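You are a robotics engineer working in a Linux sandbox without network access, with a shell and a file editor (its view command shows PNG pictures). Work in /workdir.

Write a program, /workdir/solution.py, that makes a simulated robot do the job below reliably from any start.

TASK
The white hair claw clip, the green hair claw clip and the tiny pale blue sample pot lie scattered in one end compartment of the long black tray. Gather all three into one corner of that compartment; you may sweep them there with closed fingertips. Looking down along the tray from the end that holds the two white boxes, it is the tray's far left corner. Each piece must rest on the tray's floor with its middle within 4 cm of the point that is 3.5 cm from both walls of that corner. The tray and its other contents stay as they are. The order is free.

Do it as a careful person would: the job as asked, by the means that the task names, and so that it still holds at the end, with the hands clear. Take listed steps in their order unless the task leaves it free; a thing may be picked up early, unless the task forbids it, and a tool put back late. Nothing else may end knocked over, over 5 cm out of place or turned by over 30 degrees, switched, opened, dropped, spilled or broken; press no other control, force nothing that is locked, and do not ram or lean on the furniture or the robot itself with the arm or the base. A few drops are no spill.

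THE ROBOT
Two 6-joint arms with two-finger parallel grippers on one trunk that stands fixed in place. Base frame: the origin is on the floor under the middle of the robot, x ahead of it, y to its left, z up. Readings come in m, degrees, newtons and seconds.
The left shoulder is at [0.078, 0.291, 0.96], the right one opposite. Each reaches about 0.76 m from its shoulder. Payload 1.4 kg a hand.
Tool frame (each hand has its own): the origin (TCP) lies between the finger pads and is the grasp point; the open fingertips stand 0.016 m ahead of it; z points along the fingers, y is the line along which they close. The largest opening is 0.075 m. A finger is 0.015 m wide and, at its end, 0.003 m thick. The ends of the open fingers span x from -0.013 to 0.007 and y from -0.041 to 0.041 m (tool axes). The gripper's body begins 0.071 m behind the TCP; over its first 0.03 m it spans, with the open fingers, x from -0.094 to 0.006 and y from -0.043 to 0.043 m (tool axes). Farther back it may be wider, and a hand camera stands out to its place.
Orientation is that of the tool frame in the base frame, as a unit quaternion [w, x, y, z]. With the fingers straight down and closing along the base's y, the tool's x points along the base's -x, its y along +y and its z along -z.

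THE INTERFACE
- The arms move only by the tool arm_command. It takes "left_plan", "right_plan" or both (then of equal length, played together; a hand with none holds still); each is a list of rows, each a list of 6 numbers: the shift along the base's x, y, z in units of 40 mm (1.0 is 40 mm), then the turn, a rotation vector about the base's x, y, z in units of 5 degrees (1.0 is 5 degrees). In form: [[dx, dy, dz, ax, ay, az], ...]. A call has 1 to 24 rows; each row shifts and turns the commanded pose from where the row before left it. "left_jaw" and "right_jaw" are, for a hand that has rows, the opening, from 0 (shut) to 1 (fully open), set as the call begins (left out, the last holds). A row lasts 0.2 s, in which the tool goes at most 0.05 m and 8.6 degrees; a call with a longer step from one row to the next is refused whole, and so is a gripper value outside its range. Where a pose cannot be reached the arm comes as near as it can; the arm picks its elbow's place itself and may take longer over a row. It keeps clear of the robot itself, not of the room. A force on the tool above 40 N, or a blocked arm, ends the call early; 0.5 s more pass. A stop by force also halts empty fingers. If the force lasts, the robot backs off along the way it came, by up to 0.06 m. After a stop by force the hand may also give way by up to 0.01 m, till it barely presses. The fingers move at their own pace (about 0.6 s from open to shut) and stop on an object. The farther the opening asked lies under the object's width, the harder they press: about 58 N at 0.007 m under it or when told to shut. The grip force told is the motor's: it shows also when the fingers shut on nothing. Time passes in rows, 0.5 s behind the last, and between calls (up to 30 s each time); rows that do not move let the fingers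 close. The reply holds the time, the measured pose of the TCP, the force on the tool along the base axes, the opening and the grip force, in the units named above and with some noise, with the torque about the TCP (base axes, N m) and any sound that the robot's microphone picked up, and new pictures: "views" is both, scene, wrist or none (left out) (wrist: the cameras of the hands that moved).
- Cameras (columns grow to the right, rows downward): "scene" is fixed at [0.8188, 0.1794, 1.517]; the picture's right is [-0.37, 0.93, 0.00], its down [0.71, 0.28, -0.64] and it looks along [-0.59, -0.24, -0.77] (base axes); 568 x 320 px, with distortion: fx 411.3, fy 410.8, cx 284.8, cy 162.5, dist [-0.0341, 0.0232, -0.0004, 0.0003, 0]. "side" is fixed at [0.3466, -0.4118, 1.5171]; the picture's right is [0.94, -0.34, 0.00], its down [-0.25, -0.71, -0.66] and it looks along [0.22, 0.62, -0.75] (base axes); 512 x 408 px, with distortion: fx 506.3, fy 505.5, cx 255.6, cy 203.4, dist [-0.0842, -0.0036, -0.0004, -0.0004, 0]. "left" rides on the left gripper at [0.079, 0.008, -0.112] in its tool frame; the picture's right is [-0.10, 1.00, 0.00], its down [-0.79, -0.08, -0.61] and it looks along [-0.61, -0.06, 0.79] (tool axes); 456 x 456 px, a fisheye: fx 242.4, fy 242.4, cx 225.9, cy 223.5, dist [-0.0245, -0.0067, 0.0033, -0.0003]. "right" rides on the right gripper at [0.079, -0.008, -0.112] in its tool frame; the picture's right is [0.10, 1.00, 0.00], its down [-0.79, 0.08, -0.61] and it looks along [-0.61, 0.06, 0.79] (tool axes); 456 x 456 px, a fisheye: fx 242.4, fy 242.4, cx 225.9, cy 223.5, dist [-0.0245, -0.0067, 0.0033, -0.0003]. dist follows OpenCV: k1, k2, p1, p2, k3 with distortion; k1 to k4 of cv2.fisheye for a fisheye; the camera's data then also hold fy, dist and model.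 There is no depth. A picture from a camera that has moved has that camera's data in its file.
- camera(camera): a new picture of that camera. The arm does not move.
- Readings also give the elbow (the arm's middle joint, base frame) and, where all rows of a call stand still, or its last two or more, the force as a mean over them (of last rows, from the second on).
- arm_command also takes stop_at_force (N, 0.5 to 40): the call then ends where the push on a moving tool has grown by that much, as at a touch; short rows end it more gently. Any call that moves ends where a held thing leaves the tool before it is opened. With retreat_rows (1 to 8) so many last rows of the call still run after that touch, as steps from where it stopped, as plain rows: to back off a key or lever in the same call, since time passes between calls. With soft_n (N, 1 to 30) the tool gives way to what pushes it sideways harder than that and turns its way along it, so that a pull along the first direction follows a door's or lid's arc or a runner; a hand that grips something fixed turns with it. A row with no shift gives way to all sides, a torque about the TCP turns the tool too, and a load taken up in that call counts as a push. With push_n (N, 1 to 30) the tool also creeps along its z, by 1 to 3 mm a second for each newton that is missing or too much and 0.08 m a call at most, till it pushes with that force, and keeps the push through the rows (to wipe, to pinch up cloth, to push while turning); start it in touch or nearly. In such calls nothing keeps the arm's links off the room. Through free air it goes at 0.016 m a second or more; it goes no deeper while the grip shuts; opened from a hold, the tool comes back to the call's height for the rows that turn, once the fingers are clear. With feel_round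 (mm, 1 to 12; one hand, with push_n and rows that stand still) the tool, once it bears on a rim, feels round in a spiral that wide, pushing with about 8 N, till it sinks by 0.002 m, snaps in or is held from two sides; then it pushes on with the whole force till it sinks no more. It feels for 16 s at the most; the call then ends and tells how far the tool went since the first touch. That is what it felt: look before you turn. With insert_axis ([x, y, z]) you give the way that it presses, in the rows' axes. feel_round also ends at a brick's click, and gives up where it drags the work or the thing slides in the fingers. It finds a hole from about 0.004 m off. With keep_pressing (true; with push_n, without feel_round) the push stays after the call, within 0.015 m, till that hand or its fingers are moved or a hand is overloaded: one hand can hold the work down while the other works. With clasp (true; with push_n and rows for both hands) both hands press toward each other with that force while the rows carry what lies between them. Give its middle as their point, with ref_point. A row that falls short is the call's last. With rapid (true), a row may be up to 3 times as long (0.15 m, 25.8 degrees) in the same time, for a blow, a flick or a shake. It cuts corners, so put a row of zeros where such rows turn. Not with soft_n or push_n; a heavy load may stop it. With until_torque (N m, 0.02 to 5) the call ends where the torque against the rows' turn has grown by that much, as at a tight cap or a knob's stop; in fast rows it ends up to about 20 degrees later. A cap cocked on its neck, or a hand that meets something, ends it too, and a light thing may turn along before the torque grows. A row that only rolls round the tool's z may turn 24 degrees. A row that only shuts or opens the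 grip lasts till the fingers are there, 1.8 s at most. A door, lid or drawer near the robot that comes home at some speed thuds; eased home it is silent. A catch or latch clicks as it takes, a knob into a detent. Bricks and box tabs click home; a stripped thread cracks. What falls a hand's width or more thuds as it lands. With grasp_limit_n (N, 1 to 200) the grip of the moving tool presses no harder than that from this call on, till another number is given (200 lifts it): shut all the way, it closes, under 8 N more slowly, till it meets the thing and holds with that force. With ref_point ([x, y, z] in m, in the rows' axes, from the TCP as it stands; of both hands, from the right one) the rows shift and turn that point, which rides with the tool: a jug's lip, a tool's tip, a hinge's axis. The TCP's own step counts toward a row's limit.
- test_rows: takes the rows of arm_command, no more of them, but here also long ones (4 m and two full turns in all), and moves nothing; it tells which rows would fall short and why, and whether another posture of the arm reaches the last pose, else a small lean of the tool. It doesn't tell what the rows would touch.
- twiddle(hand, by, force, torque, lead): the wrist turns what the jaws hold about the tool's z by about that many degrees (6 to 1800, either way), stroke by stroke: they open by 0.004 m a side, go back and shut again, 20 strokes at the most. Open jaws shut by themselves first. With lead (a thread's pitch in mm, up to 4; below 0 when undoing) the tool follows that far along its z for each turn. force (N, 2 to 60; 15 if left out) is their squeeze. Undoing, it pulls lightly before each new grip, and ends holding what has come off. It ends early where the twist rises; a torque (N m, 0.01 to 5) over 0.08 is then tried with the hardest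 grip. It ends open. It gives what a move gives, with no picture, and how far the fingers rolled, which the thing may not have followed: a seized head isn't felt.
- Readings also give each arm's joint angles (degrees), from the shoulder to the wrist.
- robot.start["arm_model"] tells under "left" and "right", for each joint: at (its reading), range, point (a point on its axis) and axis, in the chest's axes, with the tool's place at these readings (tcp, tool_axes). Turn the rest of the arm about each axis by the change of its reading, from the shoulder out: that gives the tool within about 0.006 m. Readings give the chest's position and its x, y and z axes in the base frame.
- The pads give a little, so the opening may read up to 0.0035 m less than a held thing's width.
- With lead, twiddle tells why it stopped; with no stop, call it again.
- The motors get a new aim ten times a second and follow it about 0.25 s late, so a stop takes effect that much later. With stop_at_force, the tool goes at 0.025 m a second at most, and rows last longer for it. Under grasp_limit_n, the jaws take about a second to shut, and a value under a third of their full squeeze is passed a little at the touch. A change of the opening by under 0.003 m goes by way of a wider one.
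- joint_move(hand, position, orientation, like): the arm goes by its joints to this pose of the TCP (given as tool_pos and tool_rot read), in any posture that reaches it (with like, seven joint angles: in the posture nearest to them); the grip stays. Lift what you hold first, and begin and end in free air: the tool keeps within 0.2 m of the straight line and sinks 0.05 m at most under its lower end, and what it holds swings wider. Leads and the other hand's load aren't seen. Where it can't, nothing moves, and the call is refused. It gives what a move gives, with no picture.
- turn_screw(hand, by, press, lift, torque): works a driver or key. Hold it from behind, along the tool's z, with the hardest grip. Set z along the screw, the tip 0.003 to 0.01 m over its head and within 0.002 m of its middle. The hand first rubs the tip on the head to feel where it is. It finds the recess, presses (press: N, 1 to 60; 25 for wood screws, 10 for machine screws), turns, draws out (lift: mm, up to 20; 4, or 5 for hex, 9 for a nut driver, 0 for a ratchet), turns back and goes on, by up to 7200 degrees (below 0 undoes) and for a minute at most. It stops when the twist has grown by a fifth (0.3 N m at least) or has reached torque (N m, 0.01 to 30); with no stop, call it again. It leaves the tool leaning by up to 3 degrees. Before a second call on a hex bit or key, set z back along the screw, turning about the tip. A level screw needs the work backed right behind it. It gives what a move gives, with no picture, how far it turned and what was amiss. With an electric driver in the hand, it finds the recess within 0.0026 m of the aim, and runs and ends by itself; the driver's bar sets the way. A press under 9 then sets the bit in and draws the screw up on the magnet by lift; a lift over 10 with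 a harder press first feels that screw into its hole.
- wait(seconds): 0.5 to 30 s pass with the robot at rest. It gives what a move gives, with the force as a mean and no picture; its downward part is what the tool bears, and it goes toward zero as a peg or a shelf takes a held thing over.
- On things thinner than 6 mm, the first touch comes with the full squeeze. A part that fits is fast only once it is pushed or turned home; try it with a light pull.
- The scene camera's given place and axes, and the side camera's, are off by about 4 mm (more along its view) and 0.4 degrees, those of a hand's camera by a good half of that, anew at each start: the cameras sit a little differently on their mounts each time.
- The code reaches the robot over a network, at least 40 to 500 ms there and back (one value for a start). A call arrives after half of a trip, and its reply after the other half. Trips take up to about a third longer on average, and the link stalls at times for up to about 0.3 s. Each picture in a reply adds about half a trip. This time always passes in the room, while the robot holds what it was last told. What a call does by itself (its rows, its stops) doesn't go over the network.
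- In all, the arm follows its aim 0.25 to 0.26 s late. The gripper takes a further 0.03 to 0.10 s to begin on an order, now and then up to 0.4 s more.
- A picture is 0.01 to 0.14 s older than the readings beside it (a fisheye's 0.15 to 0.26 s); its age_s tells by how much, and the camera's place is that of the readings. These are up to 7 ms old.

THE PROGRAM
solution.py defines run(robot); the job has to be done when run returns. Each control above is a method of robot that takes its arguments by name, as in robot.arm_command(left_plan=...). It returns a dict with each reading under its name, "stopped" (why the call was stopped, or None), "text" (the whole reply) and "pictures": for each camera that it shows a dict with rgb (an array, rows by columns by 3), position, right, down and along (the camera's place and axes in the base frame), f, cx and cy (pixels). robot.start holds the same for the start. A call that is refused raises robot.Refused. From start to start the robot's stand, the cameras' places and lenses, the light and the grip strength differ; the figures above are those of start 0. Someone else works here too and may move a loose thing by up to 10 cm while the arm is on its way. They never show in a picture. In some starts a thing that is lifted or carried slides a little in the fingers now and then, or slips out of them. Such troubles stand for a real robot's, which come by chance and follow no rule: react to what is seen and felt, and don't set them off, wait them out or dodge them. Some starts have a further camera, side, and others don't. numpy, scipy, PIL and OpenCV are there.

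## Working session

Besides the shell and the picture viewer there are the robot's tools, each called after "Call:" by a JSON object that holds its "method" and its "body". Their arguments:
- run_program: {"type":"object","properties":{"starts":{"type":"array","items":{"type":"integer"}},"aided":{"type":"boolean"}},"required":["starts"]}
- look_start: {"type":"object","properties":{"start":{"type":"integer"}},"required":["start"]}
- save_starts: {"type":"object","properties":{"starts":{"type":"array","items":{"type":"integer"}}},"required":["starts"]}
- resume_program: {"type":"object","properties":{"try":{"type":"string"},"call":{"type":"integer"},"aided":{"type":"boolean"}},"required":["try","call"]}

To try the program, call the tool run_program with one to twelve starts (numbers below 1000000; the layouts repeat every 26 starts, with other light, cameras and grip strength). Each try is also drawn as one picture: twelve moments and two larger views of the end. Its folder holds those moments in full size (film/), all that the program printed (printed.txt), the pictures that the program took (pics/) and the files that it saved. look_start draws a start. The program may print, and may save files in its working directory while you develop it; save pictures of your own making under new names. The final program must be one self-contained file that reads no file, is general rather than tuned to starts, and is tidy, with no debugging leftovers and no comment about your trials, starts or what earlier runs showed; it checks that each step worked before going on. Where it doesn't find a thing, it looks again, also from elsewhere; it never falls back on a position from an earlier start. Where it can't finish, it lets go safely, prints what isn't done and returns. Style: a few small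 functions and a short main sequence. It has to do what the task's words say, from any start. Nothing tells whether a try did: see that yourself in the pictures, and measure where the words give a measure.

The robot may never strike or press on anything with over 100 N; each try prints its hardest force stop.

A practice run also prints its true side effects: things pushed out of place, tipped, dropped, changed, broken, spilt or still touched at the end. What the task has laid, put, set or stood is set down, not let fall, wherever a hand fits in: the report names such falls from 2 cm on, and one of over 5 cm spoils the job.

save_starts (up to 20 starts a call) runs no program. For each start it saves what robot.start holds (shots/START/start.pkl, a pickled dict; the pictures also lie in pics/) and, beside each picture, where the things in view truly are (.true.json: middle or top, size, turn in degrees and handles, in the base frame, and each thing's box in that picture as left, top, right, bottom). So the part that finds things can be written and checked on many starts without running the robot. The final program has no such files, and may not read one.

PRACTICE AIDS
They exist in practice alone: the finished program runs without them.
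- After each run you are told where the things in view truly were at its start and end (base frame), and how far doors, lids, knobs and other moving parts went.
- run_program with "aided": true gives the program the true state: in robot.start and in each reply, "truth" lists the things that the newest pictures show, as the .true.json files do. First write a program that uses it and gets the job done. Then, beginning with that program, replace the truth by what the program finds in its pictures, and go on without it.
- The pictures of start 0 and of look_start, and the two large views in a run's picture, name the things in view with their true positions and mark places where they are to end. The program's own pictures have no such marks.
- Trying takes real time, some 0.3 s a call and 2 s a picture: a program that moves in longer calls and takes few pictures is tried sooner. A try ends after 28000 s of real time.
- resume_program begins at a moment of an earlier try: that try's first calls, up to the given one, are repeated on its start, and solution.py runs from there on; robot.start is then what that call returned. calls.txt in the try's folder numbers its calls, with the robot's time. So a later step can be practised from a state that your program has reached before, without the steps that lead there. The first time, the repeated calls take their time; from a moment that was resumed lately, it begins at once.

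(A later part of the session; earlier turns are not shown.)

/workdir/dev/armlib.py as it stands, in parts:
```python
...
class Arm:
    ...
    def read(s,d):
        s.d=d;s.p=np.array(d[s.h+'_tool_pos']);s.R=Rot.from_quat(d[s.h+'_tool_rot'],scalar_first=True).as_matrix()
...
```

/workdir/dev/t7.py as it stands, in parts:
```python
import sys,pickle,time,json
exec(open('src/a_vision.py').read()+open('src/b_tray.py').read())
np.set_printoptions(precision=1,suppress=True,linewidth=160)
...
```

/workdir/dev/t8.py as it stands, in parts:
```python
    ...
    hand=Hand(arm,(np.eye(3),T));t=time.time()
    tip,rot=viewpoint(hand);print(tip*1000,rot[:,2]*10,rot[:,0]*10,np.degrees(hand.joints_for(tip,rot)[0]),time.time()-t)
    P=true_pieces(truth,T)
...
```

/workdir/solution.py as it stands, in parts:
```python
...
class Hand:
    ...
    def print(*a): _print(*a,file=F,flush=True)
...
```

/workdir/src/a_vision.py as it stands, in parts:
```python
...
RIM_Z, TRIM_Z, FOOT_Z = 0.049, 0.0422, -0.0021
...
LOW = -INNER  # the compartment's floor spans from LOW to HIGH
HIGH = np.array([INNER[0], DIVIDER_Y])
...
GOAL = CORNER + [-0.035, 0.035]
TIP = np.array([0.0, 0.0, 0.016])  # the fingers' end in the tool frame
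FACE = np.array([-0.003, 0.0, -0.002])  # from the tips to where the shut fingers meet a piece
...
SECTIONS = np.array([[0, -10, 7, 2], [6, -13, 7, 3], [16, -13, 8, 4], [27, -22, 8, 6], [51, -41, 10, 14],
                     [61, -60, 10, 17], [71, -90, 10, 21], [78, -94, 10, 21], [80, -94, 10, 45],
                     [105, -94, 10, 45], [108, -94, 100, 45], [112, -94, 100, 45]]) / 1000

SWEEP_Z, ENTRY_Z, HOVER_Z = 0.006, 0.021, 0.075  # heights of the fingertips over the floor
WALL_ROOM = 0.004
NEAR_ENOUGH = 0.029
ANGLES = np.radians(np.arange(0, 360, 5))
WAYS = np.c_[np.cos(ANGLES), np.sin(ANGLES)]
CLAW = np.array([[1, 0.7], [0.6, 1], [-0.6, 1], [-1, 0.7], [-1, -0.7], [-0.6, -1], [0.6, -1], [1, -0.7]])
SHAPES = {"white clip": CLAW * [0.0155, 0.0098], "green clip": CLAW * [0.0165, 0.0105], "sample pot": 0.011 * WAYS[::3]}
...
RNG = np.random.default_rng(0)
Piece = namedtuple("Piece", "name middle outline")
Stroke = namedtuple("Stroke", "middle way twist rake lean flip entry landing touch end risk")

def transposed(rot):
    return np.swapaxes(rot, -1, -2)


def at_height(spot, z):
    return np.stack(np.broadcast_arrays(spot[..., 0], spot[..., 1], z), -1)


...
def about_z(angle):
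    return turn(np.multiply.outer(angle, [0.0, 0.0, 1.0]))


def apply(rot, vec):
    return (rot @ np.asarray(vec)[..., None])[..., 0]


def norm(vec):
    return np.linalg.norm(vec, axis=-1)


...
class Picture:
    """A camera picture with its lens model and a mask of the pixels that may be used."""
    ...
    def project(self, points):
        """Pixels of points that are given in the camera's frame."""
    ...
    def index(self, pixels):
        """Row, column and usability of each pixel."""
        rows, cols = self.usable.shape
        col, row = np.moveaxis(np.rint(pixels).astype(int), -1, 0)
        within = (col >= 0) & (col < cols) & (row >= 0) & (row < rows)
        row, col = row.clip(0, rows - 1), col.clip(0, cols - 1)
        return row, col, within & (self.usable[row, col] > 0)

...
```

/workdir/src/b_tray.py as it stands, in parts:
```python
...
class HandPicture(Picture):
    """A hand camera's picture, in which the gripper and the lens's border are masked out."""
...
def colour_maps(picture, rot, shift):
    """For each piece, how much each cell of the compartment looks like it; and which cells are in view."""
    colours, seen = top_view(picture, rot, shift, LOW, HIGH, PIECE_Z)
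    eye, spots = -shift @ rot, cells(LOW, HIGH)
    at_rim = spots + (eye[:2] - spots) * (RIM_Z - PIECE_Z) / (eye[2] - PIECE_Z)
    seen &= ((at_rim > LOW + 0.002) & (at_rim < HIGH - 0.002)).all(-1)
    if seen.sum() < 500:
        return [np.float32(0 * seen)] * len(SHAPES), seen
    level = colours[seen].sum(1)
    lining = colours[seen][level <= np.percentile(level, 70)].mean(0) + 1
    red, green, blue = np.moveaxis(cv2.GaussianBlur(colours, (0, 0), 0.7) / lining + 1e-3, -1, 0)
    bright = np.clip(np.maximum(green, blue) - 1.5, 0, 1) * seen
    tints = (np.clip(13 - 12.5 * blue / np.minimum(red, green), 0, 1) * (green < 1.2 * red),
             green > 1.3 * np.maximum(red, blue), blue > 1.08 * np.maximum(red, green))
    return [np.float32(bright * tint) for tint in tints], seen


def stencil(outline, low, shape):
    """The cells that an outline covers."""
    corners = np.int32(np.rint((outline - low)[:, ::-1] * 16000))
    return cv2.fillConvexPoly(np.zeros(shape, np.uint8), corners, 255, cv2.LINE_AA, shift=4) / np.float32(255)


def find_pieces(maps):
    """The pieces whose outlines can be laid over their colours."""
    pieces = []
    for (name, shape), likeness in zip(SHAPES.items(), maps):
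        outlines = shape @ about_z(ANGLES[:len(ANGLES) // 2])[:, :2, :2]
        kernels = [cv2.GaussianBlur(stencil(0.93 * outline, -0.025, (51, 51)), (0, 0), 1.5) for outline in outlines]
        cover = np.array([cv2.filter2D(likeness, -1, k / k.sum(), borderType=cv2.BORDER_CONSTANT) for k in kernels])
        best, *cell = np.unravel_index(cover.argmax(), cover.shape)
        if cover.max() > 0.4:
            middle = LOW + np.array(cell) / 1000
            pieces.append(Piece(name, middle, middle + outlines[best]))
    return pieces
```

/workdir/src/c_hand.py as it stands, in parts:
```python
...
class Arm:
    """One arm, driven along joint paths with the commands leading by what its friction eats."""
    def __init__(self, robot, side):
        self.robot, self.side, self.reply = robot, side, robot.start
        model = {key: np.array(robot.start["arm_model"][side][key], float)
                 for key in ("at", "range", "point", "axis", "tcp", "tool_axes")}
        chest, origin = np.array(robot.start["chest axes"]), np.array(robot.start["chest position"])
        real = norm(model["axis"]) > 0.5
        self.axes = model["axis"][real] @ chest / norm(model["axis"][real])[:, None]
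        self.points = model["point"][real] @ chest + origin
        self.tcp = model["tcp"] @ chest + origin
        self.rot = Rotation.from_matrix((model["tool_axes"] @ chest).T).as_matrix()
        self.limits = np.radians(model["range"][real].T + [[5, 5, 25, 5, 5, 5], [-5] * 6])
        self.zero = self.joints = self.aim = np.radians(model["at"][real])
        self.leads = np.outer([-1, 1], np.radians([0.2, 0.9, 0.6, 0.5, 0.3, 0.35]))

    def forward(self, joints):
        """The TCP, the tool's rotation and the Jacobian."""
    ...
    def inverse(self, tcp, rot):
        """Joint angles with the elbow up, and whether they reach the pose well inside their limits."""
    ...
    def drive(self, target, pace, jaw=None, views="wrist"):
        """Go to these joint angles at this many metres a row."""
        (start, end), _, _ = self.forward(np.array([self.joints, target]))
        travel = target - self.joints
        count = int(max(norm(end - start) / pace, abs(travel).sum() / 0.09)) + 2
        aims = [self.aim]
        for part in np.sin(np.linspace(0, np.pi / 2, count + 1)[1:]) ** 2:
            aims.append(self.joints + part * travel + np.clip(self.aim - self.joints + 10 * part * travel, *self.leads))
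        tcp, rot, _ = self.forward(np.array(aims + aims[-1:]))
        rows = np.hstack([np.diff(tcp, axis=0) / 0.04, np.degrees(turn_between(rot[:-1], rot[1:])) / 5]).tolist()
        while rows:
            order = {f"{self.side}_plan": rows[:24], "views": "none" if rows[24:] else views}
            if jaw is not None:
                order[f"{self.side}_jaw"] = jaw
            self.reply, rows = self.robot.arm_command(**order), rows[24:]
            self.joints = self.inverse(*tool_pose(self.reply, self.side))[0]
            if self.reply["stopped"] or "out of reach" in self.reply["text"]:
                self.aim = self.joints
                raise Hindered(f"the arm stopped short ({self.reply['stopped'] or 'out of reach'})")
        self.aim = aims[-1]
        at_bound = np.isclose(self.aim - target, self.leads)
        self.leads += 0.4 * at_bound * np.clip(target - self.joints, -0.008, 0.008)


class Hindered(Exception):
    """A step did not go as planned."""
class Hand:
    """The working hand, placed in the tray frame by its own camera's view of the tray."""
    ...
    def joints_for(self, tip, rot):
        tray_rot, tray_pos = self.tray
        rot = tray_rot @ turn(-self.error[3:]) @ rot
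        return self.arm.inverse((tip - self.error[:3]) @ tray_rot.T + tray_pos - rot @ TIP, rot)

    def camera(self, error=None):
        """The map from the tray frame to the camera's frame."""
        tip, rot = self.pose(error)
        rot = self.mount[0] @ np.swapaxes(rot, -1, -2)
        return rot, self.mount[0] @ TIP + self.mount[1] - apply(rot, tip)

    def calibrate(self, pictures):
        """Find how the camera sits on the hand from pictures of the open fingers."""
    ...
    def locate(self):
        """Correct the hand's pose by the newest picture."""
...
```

```bash
cd /workdir && mkdir -p old && cp src/*.py old/ && python - <<'E'
import re
p='src/c_hand.py';s=open(p).read()
s=s.replace("""        self.leads = np.outer([-1, 1], np.radians([0.2, 0.9, 0.6, 0.5, 0.3, 0.35]))
""","""        self.sag = np.zeros(6)
""")
s=s.replace("""        for part in np.sin(np.linspace(0, np.pi / 2, count + 1)[1:]) ** 2:
            aims.append(self.joints + part * travel + np.clip(self.aim - self.joints + 10 * part * travel, *self.leads))
""","""        for step in np.linspace(0, travel, count + 1)[1:]:
            lead = np.clip(self.aim - self.joints + 10 * step, self.sag - FRICTION, self.sag + FRICTION)
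            aims.append(self.joints + step + lead)
""")
s=s.replace("abs(travel).sum() / 0.09)) + 2","abs(travel).sum() / 0.11)) + 1")
s=s.replace("""        at_bound = np.isclose(self.aim - target, self.leads)
        self.leads += 0.4 * at_bound * np.clip(target - self.joints, -0.008, 0.008)
""","""        self.sag += 0.25 * (target - self.joints) / max(1, 100 * norm(target - self.joints))
""")
open(p,'w').write(s)
p='src/a_vision.py';s=open(p).read()
s=s.replace('''SWEEP_Z, ENTRY_Z''','''FRICTION = np.radians([0.17, 0.75, 0.3, 0.3, 0.3, 0.27])  # how far each moving joint trails its aim

SWEEP_Z, ENTRY_Z''').replace("/ 1000\n\nFRICTION","/ 1000\nFRICTION")
s=s.replace("NEAR_ENOUGH = 0.029\n","NEAR_ENOUGH = 0.028\nBLEND = 0.03  # the run over which the hand goes from a stroke's first tilt to its last\nMAX_RISK = 0.08\n")
s=s.replace("CLAW = np","TILTS = np.array(list(itertools.product([-0.26, 0, 0.26], np.linspace(-0.5, 0.3, 9), np.linspace(-0.5, 0.5, 9))))\nCLAW = np")
s=s.replace("middle way twist rake lean flip entry landing touch end risk","middle way flip first_tilt entry landing last_tilt touch end risk")
open(p,'w').write(s)
p='src/b_tray.py';s=open(p).read()
s=s.replace("return [np.float32(0 * seen)] * len(SHAPES), seen","return {name: np.float32(0 * seen) for name in SHAPES}, seen & False")
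s=s.replace("return [np.float32(bright * tint) for tint in tints], seen","return {name: np.float32(bright * tint) for name, tint in zip(SHAPES, tints)}, seen")
s=s.replace("for (name, shape), likeness in zip(SHAPES.items(), maps):\n        outlines = shape @","for name, likeness in maps.items():\n        outlines = SHAPES[name] @")
open(p,'w').write(s)
E
cat > src/d_plan.py <<'E'


# ---------------------------------------------------------------- planning the strokes

def blade_rotation(way, flip, tilt):
    """The tool's rotation with one flat side of the shut fingers (flip is 1 or -1) facing a level way.

    A tilt holds a twist about the vertical and, per unit of height, how far the wrist stands
    ahead of the tips and to their left.
    """
    ahead = apply(about_z(tilt[..., 0]), at_height(way, 0))
    left = np.cross([0, 0, 1], ahead)
    z = -([0, 0, 1] + tilt[..., 1:2] * ahead + tilt[..., 2:] * left)
    y = np.asarray(flip)[..., None] * np.cross(z, left)
    axes = np.stack([np.cross(y, z), y, z], -1)
    return axes / np.linalg.norm(axes, axis=-2, keepdims=True)


def hand_points(rot, depth=SECTIONS[-1, 0]):
    """Points along the edges of the shut hand up to this depth, as seen from its pushing face."""
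    depths = np.arange(0, depth, 0.003)
    back, front, half = (np.interp(depths, SECTIONS[:, 0], column) for column in SECTIONS.T[1:])
    return (np.vstack([np.c_[x, y, -depths] for x in (back, front) for y in (-half, half)]) - FACE) @ transposed(rot)


def blade_pose(spot, rot, height):
    """The tips' place and the rotation with the pushing face over a spot and the lowest point at this height."""
    return at_height(spot, height - hand_points(rot, 0.01)[..., 2].min(-1)) - rot @ FACE, rot


def stroke_pose(stroke, along, height):
    part = np.clip((along - stroke.landing) / BLEND, 0, 1)
    rot = blade_rotation(stroke.way, stroke.flip, (1 - part) * stroke.first_tilt + part * stroke.last_tilt)
    return blade_pose(stroke.middle + along * stroke.way, rot, height)


def line_span(origin, way, low, high):
    """From where to where a line runs inside a box."""
    way = np.where(abs(way) < 1e-6, 1e-6, way)
    first, last = np.where(way > 0, low, high), np.where(way > 0, high, low)
    return ((first - origin) / way).max(-1), ((last - origin) / way).min(-1)


def free_span(middle, way, rot, height, room):
    """The stretch of a line where the hand, lowered to this height, has that room from the walls."""
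    points = hand_points(rot)
    heights = points[..., 2:] - points[..., 2:].min(-2, keepdims=True) + height
    sunk = np.where(heights < RIM_Z + 0.003, points[..., :2], 0)
    return line_span(middle, way, LOW + room - sunk.min(-2), HIGH - room - sunk.max(-2))


def extent(points):
    """How far a shape reaches in each of WAYS."""
    return (points[..., :2] @ WAYS.T).max(-2)


def run_to_contact(extents, obstacle, way):
    """How far a convex shape with these extents slides before it meets an outline; 1 if it never does."""
    slope = way @ WAYS.T + 1e-9
    runs = -(extents + extent(-obstacle)) / slope
    meets, leaves = np.where(slope > 0, runs, -1).max(-1), np.where(slope < 0, runs, 1).min(-1)
    return np.where(leaves > abs(meets), meets, 1)


def safest_tilt(hand, risk, spots, rot):
    """For each row of risks, the index of the least one whose pose the arm reaches; others are raised by 1."""
    for height in (SWEEP_Z, HOVER_Z):
        fit = risk < MAX_RISK
        if fit.any():
            risk[fit] += ~hand.joints_for(*blade_pose(spots[fit], rot[fit], height))[1]
    return np.arange(len(risk)), risk.argmin(1)


def possible_strokes(hand, piece, others):
    """For each direction toward the goal and each flat side of the fingers, the safest stroke on a piece."""
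    middle = piece.middle
    way = np.repeat(WAYS[WAYS @ (GOAL - middle) > -0.01], 2, axis=0)[:, None]
    flip = np.resize([-1, 1], (len(way), 1))
    rot = blade_rotation(way, flip, TILTS)
    tips = extent(hand_points(rot, 0.007)) + middle @ WAYS.T
    touch = run_to_contact(tips - 0.1 * way @ WAYS.T, piece.outline, way) - 0.1
    entry = np.maximum((free_span(middle, way, rot, ENTRY_Z, 0)[0] + touch) / 2, touch - 0.007)
    start, stop = free_span(middle, way, rot, SWEEP_Z, WALL_ROOM)
    landing, wish = np.maximum(start, entry), touch + way @ (GOAL - middle) + 0.02
    end = np.minimum(stop, wish)
    gaps = [(-extent(-other.outline) - tips - entry[..., None] * way @ WAYS.T).max(-1) - 0.002 for other in others]
    squeeze = np.maximum(0.006 - np.min([touch - entry] + gaps, axis=0), 0)
    slant = (TILTS - [0, -0.15, 0]) ** 2
    entry_risk = slant @ [0.03, 0.015, 0.02] + 0.2 * (landing - entry) + 1000 * squeeze ** 2 + (stop < landing)
    glide_risk = slant @ [2, 0.04, 0.1] + 0.2 * (wish - end) + (start > touch + BLEND / 2) + (stop < start)
    first = safest_tilt(hand, entry_risk, middle + landing[..., None] * way, rot)
    last = safest_tilt(hand, glide_risk, middle + end[..., None] * way, rot)
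    strokes = Stroke(middle + 0 * way[:, 0], way[:, 0], flip[:, 0], TILTS[first[1]], entry[first], landing[first],
                     TILTS[last[1]], touch[last], end[last], entry_risk[first] + glide_risk[last])
    return select(strokes, strokes.risk < MAX_RISK)


def select(strokes, which):
    return Stroke(*(values[which] for values in strokes))


def slide(pieces, shifts, mover, way):
    """After what run of the mover each piece is carried along, and at what run the first meets a wall."""
    runs = np.zeros((len(pieces), len(pieces), len(way)))
    for i, j in itertools.permutations(range(len(pieces)), 2):
        shape = extent(pieces[i].outline) + (shifts[i] - shifts[j]) @ WAYS.T
        runs[i, j] = run_to_contact(shape, pieces[j].outline, way).clip(0)
    carried = (runs[mover][:, None] + runs).min(0)
    to_wall = [line_span(shift, way, np.minimum(LOW - piece.outline.min(0), -0.001),
                         np.maximum(HIGH - piece.outline.max(0), 0.001))[1] for piece, shift in zip(pieces, shifts)]
    return carried, (carried + to_wall).min(0)


def play_through(pieces, options, order, count=2500):
    """Try random strokes on the pieces in this order; gives the best cost and its first stroke."""
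    shifts, cost, strokes = np.zeros((len(pieces), count, 2)), 0, []
    for mover in order:
        stray = norm(GOAL - pieces[mover].middle) - options[mover].way @ (GOAL - pieces[mover].middle)
        odds = np.exp(-(options[mover].risk + stray) / 0.015)
        stroke = select(options[mover], RNG.choice(len(odds), count, p=odds / odds.sum()))
        carried, jam = slide(pieces, shifts, mover, stroke.way)
        wish = stroke.end - stroke.touch - (shifts[mover] * stroke.way).sum(1) - RNG.uniform(0, 0.035, count)
        run = np.minimum(wish, jam - 0.008)
        moved = (run - carried).clip(0)
        too_short = run < np.maximum(stroke.landing - stroke.touch, 0.004)
        cost += 0.012 + stroke.risk + 0.4 * (moved.sum(0) - run) + norm(shifts[mover]) + too_short
        shifts += moved[..., None] * stroke.way
        strokes.append(stroke._replace(end=stroke.touch + run))
    off = norm(np.array([piece.middle for piece in pieces])[:, None] + shifts - GOAL)
    cost += np.interp(off, [0, 0.015, 0.022, 0.03, 0.04, 0.2], [0, 0.002, 0.007, 0.04, 0.1, 0.4]).sum(0)
    return cost.min(), select(strokes[0], cost.argmin())


def plan_stroke(hand, pieces):
    """The first stroke of the best way found to gather the pieces, or None."""
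    options = [possible_strokes(hand, piece, pieces[:i] + pieces[i + 1:]) for i, piece in enumerate(pieces)]
    movable = [i for i, strokes in enumerate(options) if len(strokes.way)]
    plans = [play_through(pieces, options, order)
             for length in (1, 2, 3) for order in itertools.permutations(movable, length)]
    cost, stroke = min(plans, key=lambda plan: plan[0], default=(1, None))
    return stroke if cost < 1 else None


def viewpoints(hand):
    """Tool poses from which the camera sees the whole compartment: a near one, then from other sides."""
    rot = blade_rotation(WAYS[::3, None], 1, TILTS[TILTS[:, 0] == 0]).reshape(-1, 3, 3)
    eye = at_height((LOW + HIGH) / 2 + 0.03 * rot[:, :2, 0], 0.22)
    tip = eye + rot @ (TIP + hand.mount[1] @ hand.mount[0])
    spots = np.array(list(itertools.product(*np.linspace(LOW - 0.01, HIGH + 0.01, 5).T, [0, RIM_Z])))
    seen = hand.picture.index(hand.picture.project((spots - eye[:, None]) @ rot @ hand.mount[0].T))[2]
    joints, reachable = hand.joints_for(tip, rot)
    cost = 0.3 * norm(joints - hand.arm.joints) + 10 * rot[:, 2, 2] - 10 * seen.mean(1)
    cost[~reachable | (tip[:, 2] < HOVER_Z)] = np.inf
    if np.isinf(cost.min()):
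        raise Hindered("the compartment is out of reach")
    while np.isfinite(cost.min()):
        best = cost.argmin()
        yield tip[best], rot[best]
        cost[norm(eye - eye[best]) < 0.03] = np.inf
E
cat > src/e_main.py <<'E'


# ---------------------------------------------------------------- the job

def approach(robot, arms):
    """Find the tray, swing one arm aside and bring the nearer one's hand over the compartment."""
    names = [name for name in ("scene", "side") if name in robot.start["pictures"]]
    for _ in range(3):
        fixed = [Picture(robot.camera(camera=name)["pictures"][name]) for name in names]
        tray = find_tray(fixed, [HandPicture(arm.reply, arm.side) for arm in arms])
        if tray is not None:
            break
        for arm in arms:
            arm.drive(arm.joints * [0.3, 1, 1, 1, 1, 1], 0.03)
    else:
        raise Hindered("the tray does not show")
    compartment = tray[0] @ at_height((LOW + HIGH) / 2, 0) + tray[1]
    arm, idle = sorted(arms, key=lambda arm: norm(arm.points[0] - compartment))
    idle.drive(idle.joints * [0, 1, 1, 1, 1, 1], 0.03)
    hand = Hand(arm, tray)
    first_picture = hand.picture
    hand.move(*next(viewpoints(hand)), 0.03, jaw=1)
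    hand.calibrate([first_picture, hand.picture])
    hand.locate()
    return hand


def survey(hand):
    """The pieces as seen from above, with the fingers shut; where one is missing, from other sides too."""
    found = {}
    for pose in viewpoints(hand):
        hand.move(*pose, 0.03, jaw=0)
        found.update((piece.name, piece) for piece in find_pieces(colour_maps(hand.picture, *hand.camera())[0]))
        if len(found) == len(SHAPES):
            break
    return list(found.values())


def any_moved(hand, pieces):
    """Whether the newest picture shows a piece elsewhere, or its place empty."""
    maps, seen = colour_maps(hand.picture, *hand.camera())
    now = {piece.name: piece.middle for piece in find_pieces(maps)}
    for piece in pieces:
        place = stencil(piece.outline, LOW, seen.shape)
        in_view, filled = (place * seen).sum(), (place * maps[piece.name]).sum()
        if in_view > max(0.6 * place.sum(), 5 * filled) or norm(now.get(piece.name, piece.middle) - piece.middle) > 0.012:
            return True
    return False


def sweep(hand, stroke, pieces):
    """Lower the fingertips behind a piece, push it along and rise; break off where anything is amiss."""
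    path = [(stroke.entry, height) for height in (0.04, 0.029, ENTRY_Z)]
    path += [((stroke.entry + stroke.landing) / 2, (ENTRY_Z + SWEEP_Z) / 2)]
    steps = int((stroke.end - stroke.landing) / 0.014) + 2
    path += [(along, SWEEP_Z) for along in np.linspace(stroke.landing, stroke.end, steps)]
    hand.move(*stroke_pose(stroke, stroke.entry, HOVER_Z), 0.02)
    if any_moved(hand, pieces):
        return
    for along, height in path:
        tip, rot = stroke_pose(stroke, along, height)
        hand.move(tip, rot, 0.004)
        if norm(hand.pose()[0] - tip) > 0.008:
            break
    spot = hand.pose()[0][:2] - 0.003 * stroke.way * (along > stroke.landing)
    hand.move(at_height(spot, max(ENTRY_Z, height)), rot, 0.004)
    hand.move(at_height(spot, HOVER_Z), rot, 0.015)


def astray(pieces, limit):
    """The names of the pieces that were not seen within this distance of the goal."""
    return [name for name in SHAPES if not any(p.name == name and norm(p.middle - GOAL) < limit for p in pieces)]


def gather(hand):
    """Look and sweep by turns; gives the pieces as last seen."""
    pieces = survey(hand)
    for _ in range(12):
        stroke = plan_stroke(hand, pieces) if any(norm(p.middle - GOAL) > NEAR_ENOUGH for p in pieces) else None
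        if stroke is None:
            break
        sweep(hand, stroke, pieces)
        pieces = survey(hand)
    return pieces


def withdraw(arm):
    """Raise the hand to the height at which it started and take the arm back there."""
    tcp, rot, _ = arm.forward(arm.joints)
    arm.drive(arm.inverse(at_height(tcp, min(tcp[2] + 0.08, arm.tcp[2])), rot)[0], 0.01)
    arm.drive(arm.zero, 0.03)


def run(robot):
    arms = [Arm(robot, side) for side in ("left", "right")]
    missing = list(SHAPES)
    for _ in range(3):
        try:
            missing = astray(gather(approach(robot, arms)), 0.036)
            break
        except Hindered as trouble:
            print(f"Starting over: {trouble}.")
            for arm in arms:
                withdraw(arm)
    print(f"Not done: not seen in the corner: {', '.join(missing)}." if missing else "All three pieces are in the corner.")
E
cat > dev/trace.py <<'E'


import pickle,time
np.set_printoptions(precision=1,suppress=True,linewidth=200)
def true_pieces(truth,T):
    out=[]
    jaws=[t for t in truth if t['name']=='hair claw jaw']
    for t in truth:
        c=np.array(t.get('centre',[0,0,0]))-T
        if t['name']=='hair claw clip' and jaws:
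            j=min(jaws,key=lambda j:norm(np.array(j['centre'])-T-c));m=((c+j['centre']-T)/2)[:2]
            a=np.array(j['axis'][:2]);a/=norm(a)+1e-9;b=a[::-1]*[1,-1];n='green clip' if max(t['size'])>0.032 else 'white clip'
            out.append(Piece(n,m,m+SHAPES[n]@np.array([a,b])))
        if t['name']=='sample pot lid': out.append(Piece('sample pot',c[:2],c[:2]+SHAPES['sample pot']))
    return out
def brief(truth,T):
    return ' '.join(f"{'P' if 'pot' in t['name'] else 'T' if 'tray' in t['name'] else 'G' if max(t['size'])>0.032 else 'W'}{np.rint((np.array(t['centre'])-T)*1000).astype(int).tolist()}/{t['yaw']:.0f}/{t['tilt']}".replace(' ','') for t in sorted(truth,key=lambda t:max(t.get('size',[0]))) if t['name'] in('hair claw clip','sample pot lid','lift-out tray'))
def say(s): return f"{s.middle*1000} way {np.degrees(np.arctan2(*s.way[::-1])):.0f} tilt {s.first_tilt*10} {s.last_tilt*10} flip {s.flip} room {(s.touch-s.entry)*1000:.1f} land {(s.landing-s.touch)*1000:.1f} risk {s.risk*1000:.0f} -> {(s.middle+(s.end-s.touch)*s.way)*1000}"
_run,_move,_survey,_plan,_moved,_tray,_fit=run,Hand.move,survey,plan_stroke,any_moved,find_tray,fit_pose
def run(robot):
    global survey,plan_stroke,any_moved,find_tray,fit_pose
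    F=open('trace.txt','w');LOG=[];SH=[0]
    def log(*a): print(*a,file=F,flush=True)
    T=np.zeros(3)
    if 'truth' in robot.start: T=np.array([t for t in robot.start['truth'] if t['name']=='lift-out tray'][0]['centre']);T[2]=.803
    def move(hand,tip,rot,pace,jaw=None):
        arm=hand.arm
        try: return _move(hand,tip,rot,pace,jaw)
        finally:
            p,R=hand.pose()
            LOG.append(dict(d=arm.reply,cam=hand.camera(),pace=pace,jaw=jaw,side=arm.side,aim=arm.aim,q=arm.joints,tip=p,rot=R,want=tip,err=hand.error,T=T,share=SH[0],mount=hand.mount,tray=hand.tray))
            log(len(LOG)-1,f"t{arm.reply['t']:.0f}",tip*1000,'miss',(p-tip)*1000,'err',hand.error[:3]*1000,f'sh {SH[0]:.2f}','F',arm.reply[arm.side+'_contact_force'],brief(arm.reply.get('truth',[]),T))
    Hand.move=move
    def fit_pose(*a):
        r=_fit(*a);SH[0]=r[1];return r
    def survey(hand):
        P=_survey(hand);log('SEEN',[(p.name,np.rint(p.middle*1000).astype(int).tolist(),round(norm(p.middle-GOAL)*1000)) for p in P]);return P
    def plan_stroke(hand,P,*a):
        t=time.time();s=_plan(hand,P,*a);log('STROKE',s and say(s),round(time.time()-t,1));return s
    def any_moved(*a):
        r=_moved(*a)
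        if r: log('MOVED')
        return r
    def find_tray(*a):
        r=_tray(*a);log('TRAY',r and (r[1]*1000,np.degrees(np.arctan2(r[0][1,0],r[0][0,0]))));return r
    try: _run(robot)
    finally: pickle.dump(LOG,open('log.pkl','wb'))
E
cat > mk.sh <<'E'
cat src/a_vision.py src/b_tray.py src/c_hand.py src/d_plan.py src/e_main.py $@ > solution.py
E
sh mk.sh dev/trace.py && sed -i 's/tip,rot=viewpoint(hand)/print(len(list(viewpoints(hand))));tip,rot=next(viewpoints(hand))/' dev/t8.py && python dev/t8.py; df -h /workdir | tail -1
```

```text
0 left [[-143.0, -83.0, 27.0, -83.0, 7.0, -113.0], [168.0, 113.0, 170.0, 83.0, 173.0, 113.0]] [ 365.6 -270.4 1008.9]
2
[ 20.2 -68.7  94. ] [  1.  -0. -10.] [ -0. -10.   0.] [ 21.6  48.2  51.9  74.6  92.1 111.5] 0.27454400062561035
  sample pot [  0. -89.] way -45 tilt [ 0.   1.  -2.5] [ 0.  -2.  -1.2] flip 1 room 6.7 land -6.6 risk 4 -> [  51.2 -140.2] 5.2
  green clip [ -35.5 -145. ] way -10 tilt [0.  1.  1.2] [ 0.  -2.   1.2] flip -1 room 7.3 land -6.1 risk 3 -> [  29.6 -156.5] 5.7
  white clip [-42. -99.] way -10 tilt [0.  1.  3.8] [ 0.  -2.   2.5] flip 1 room 4.5 land -1.9 risk 15 -> [  37.6 -113. ] 4.6
[('green clip', 17), ('white clip', 27), ('sample pot', 18)]
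1 right  [ 356.   268.9 1008.4]
4
[   8.2 -168.1   92.3] [ -0.  -0. -10.] [ 0. 10.  0.] [ 17.1  48.4  51.6  80.   90.  107.1] 0.16805315017700195
  sample pot [  0. -89.] way -55 tilt [ 0.   2.  -3.8] [ 0.  -1.  -2.5] flip -1 room 6.5 land -5.4 risk 12 -> [  41.  -147.5] 5.3
  green clip [ -35.5 -145. ] way 15 tilt [ 0.   1.  -1.2] [ 0.  -2.  -1.2] flip -1 room 6.2 land -1.8 risk 4 -> [  30.3 -127.4] 6.1
  white clip [-42. -99.] way -40 tilt [ 2.6  3.  -2.5] [ 0.   2.  -2.5] flip -1 room 2.0 land 3.4 risk 31 -> [  11.6 -144. ] 6.8
[('green clip', 11), ('white clip', 22), ('sample pot', 19)]
2 right  [ 363.8  268.8 1008.8]
2
[  32.4 -167.8   96.5] [ 2.  -0.  -9.8] [ 0. 10.  0.] [ 15.9  58.7  32.8  77.6  93.1 105.6] 0.27895212173461914
  white clip [-42. -99.] way -80 tilt [-2.6  2.  -1.2] [ 0.   2.  -1.2] flip -1 room 6.8 land 9.5 risk 15 -> [ -38.6 -118.1] 5.1
  green clip [ -34.6 -150.1] way 0 tilt [ 0.   0.  -1.2] [ 0.  -3.  -1.2] flip -1 room 6.6 land -4.0 risk 4 -> [  48.  -150.1] 4.8
  sample pot [  0. -89.] way -70 tilt [ 0.   2.  -3.8] [ 0.  -1.  -3.8] flip -1 room 5.6 land -5.6 risk 21 -> [  21.2 -147.1] 5.8
  white clip [ -38.6 -118.1] way 0 tilt [ 0.   1.  -1.2] [ 0. -3.  0.] flip 1 room 6.8 land -4.2 risk 3 -> [  32.9 -118.1] 5.8
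[('green clip', 18), ('white clip', 21), ('sample pot', 14)]
3 right  [ 345.7  279.4 1008.2]
2
[  20.5 -167.7   93.6] [  1.  -0. -10.] [ 0. 10.  0.] [ 23.1  50.2  48.5  76.1  92.2 113. ] 0.29274654388427734
  white clip [-42. -99.] way -80 tilt [ 0.   2.  -1.2] [ 0.  -1.  -1.2] flip -1 room 7.9 land -7.1 risk 4 -> [ -38.6 -118.1] 5.4
  sample pot [  0. -89.] way -45 tilt [ 0.   0.  -3.8] [ 0.  -2.  -3.8] flip -1 room 6.7 land 0.6 risk 19 -> [  49.9 -138.9] 5.1
  green clip [ -34.6 -150.1] way -5 tilt [ 0.   1.  -1.2] [ 0. -3.  0.] flip -1 room 7.7 land -6.4 risk 2 -> [  29.6 -155.7] 4.6
  white clip [ -38.6 -118.1] way 0 tilt [ 0.   1.  -2.5] [ 0.  -3.  -1.2] flip -1 room 6.4 land -4.6 risk 5 -> [  32.4 -118.1] 5.2
[('green clip', 17), ('white clip', 21), ('sample pot', 17)]
/dev/vda        252G  2.2G   79G   3% /
```

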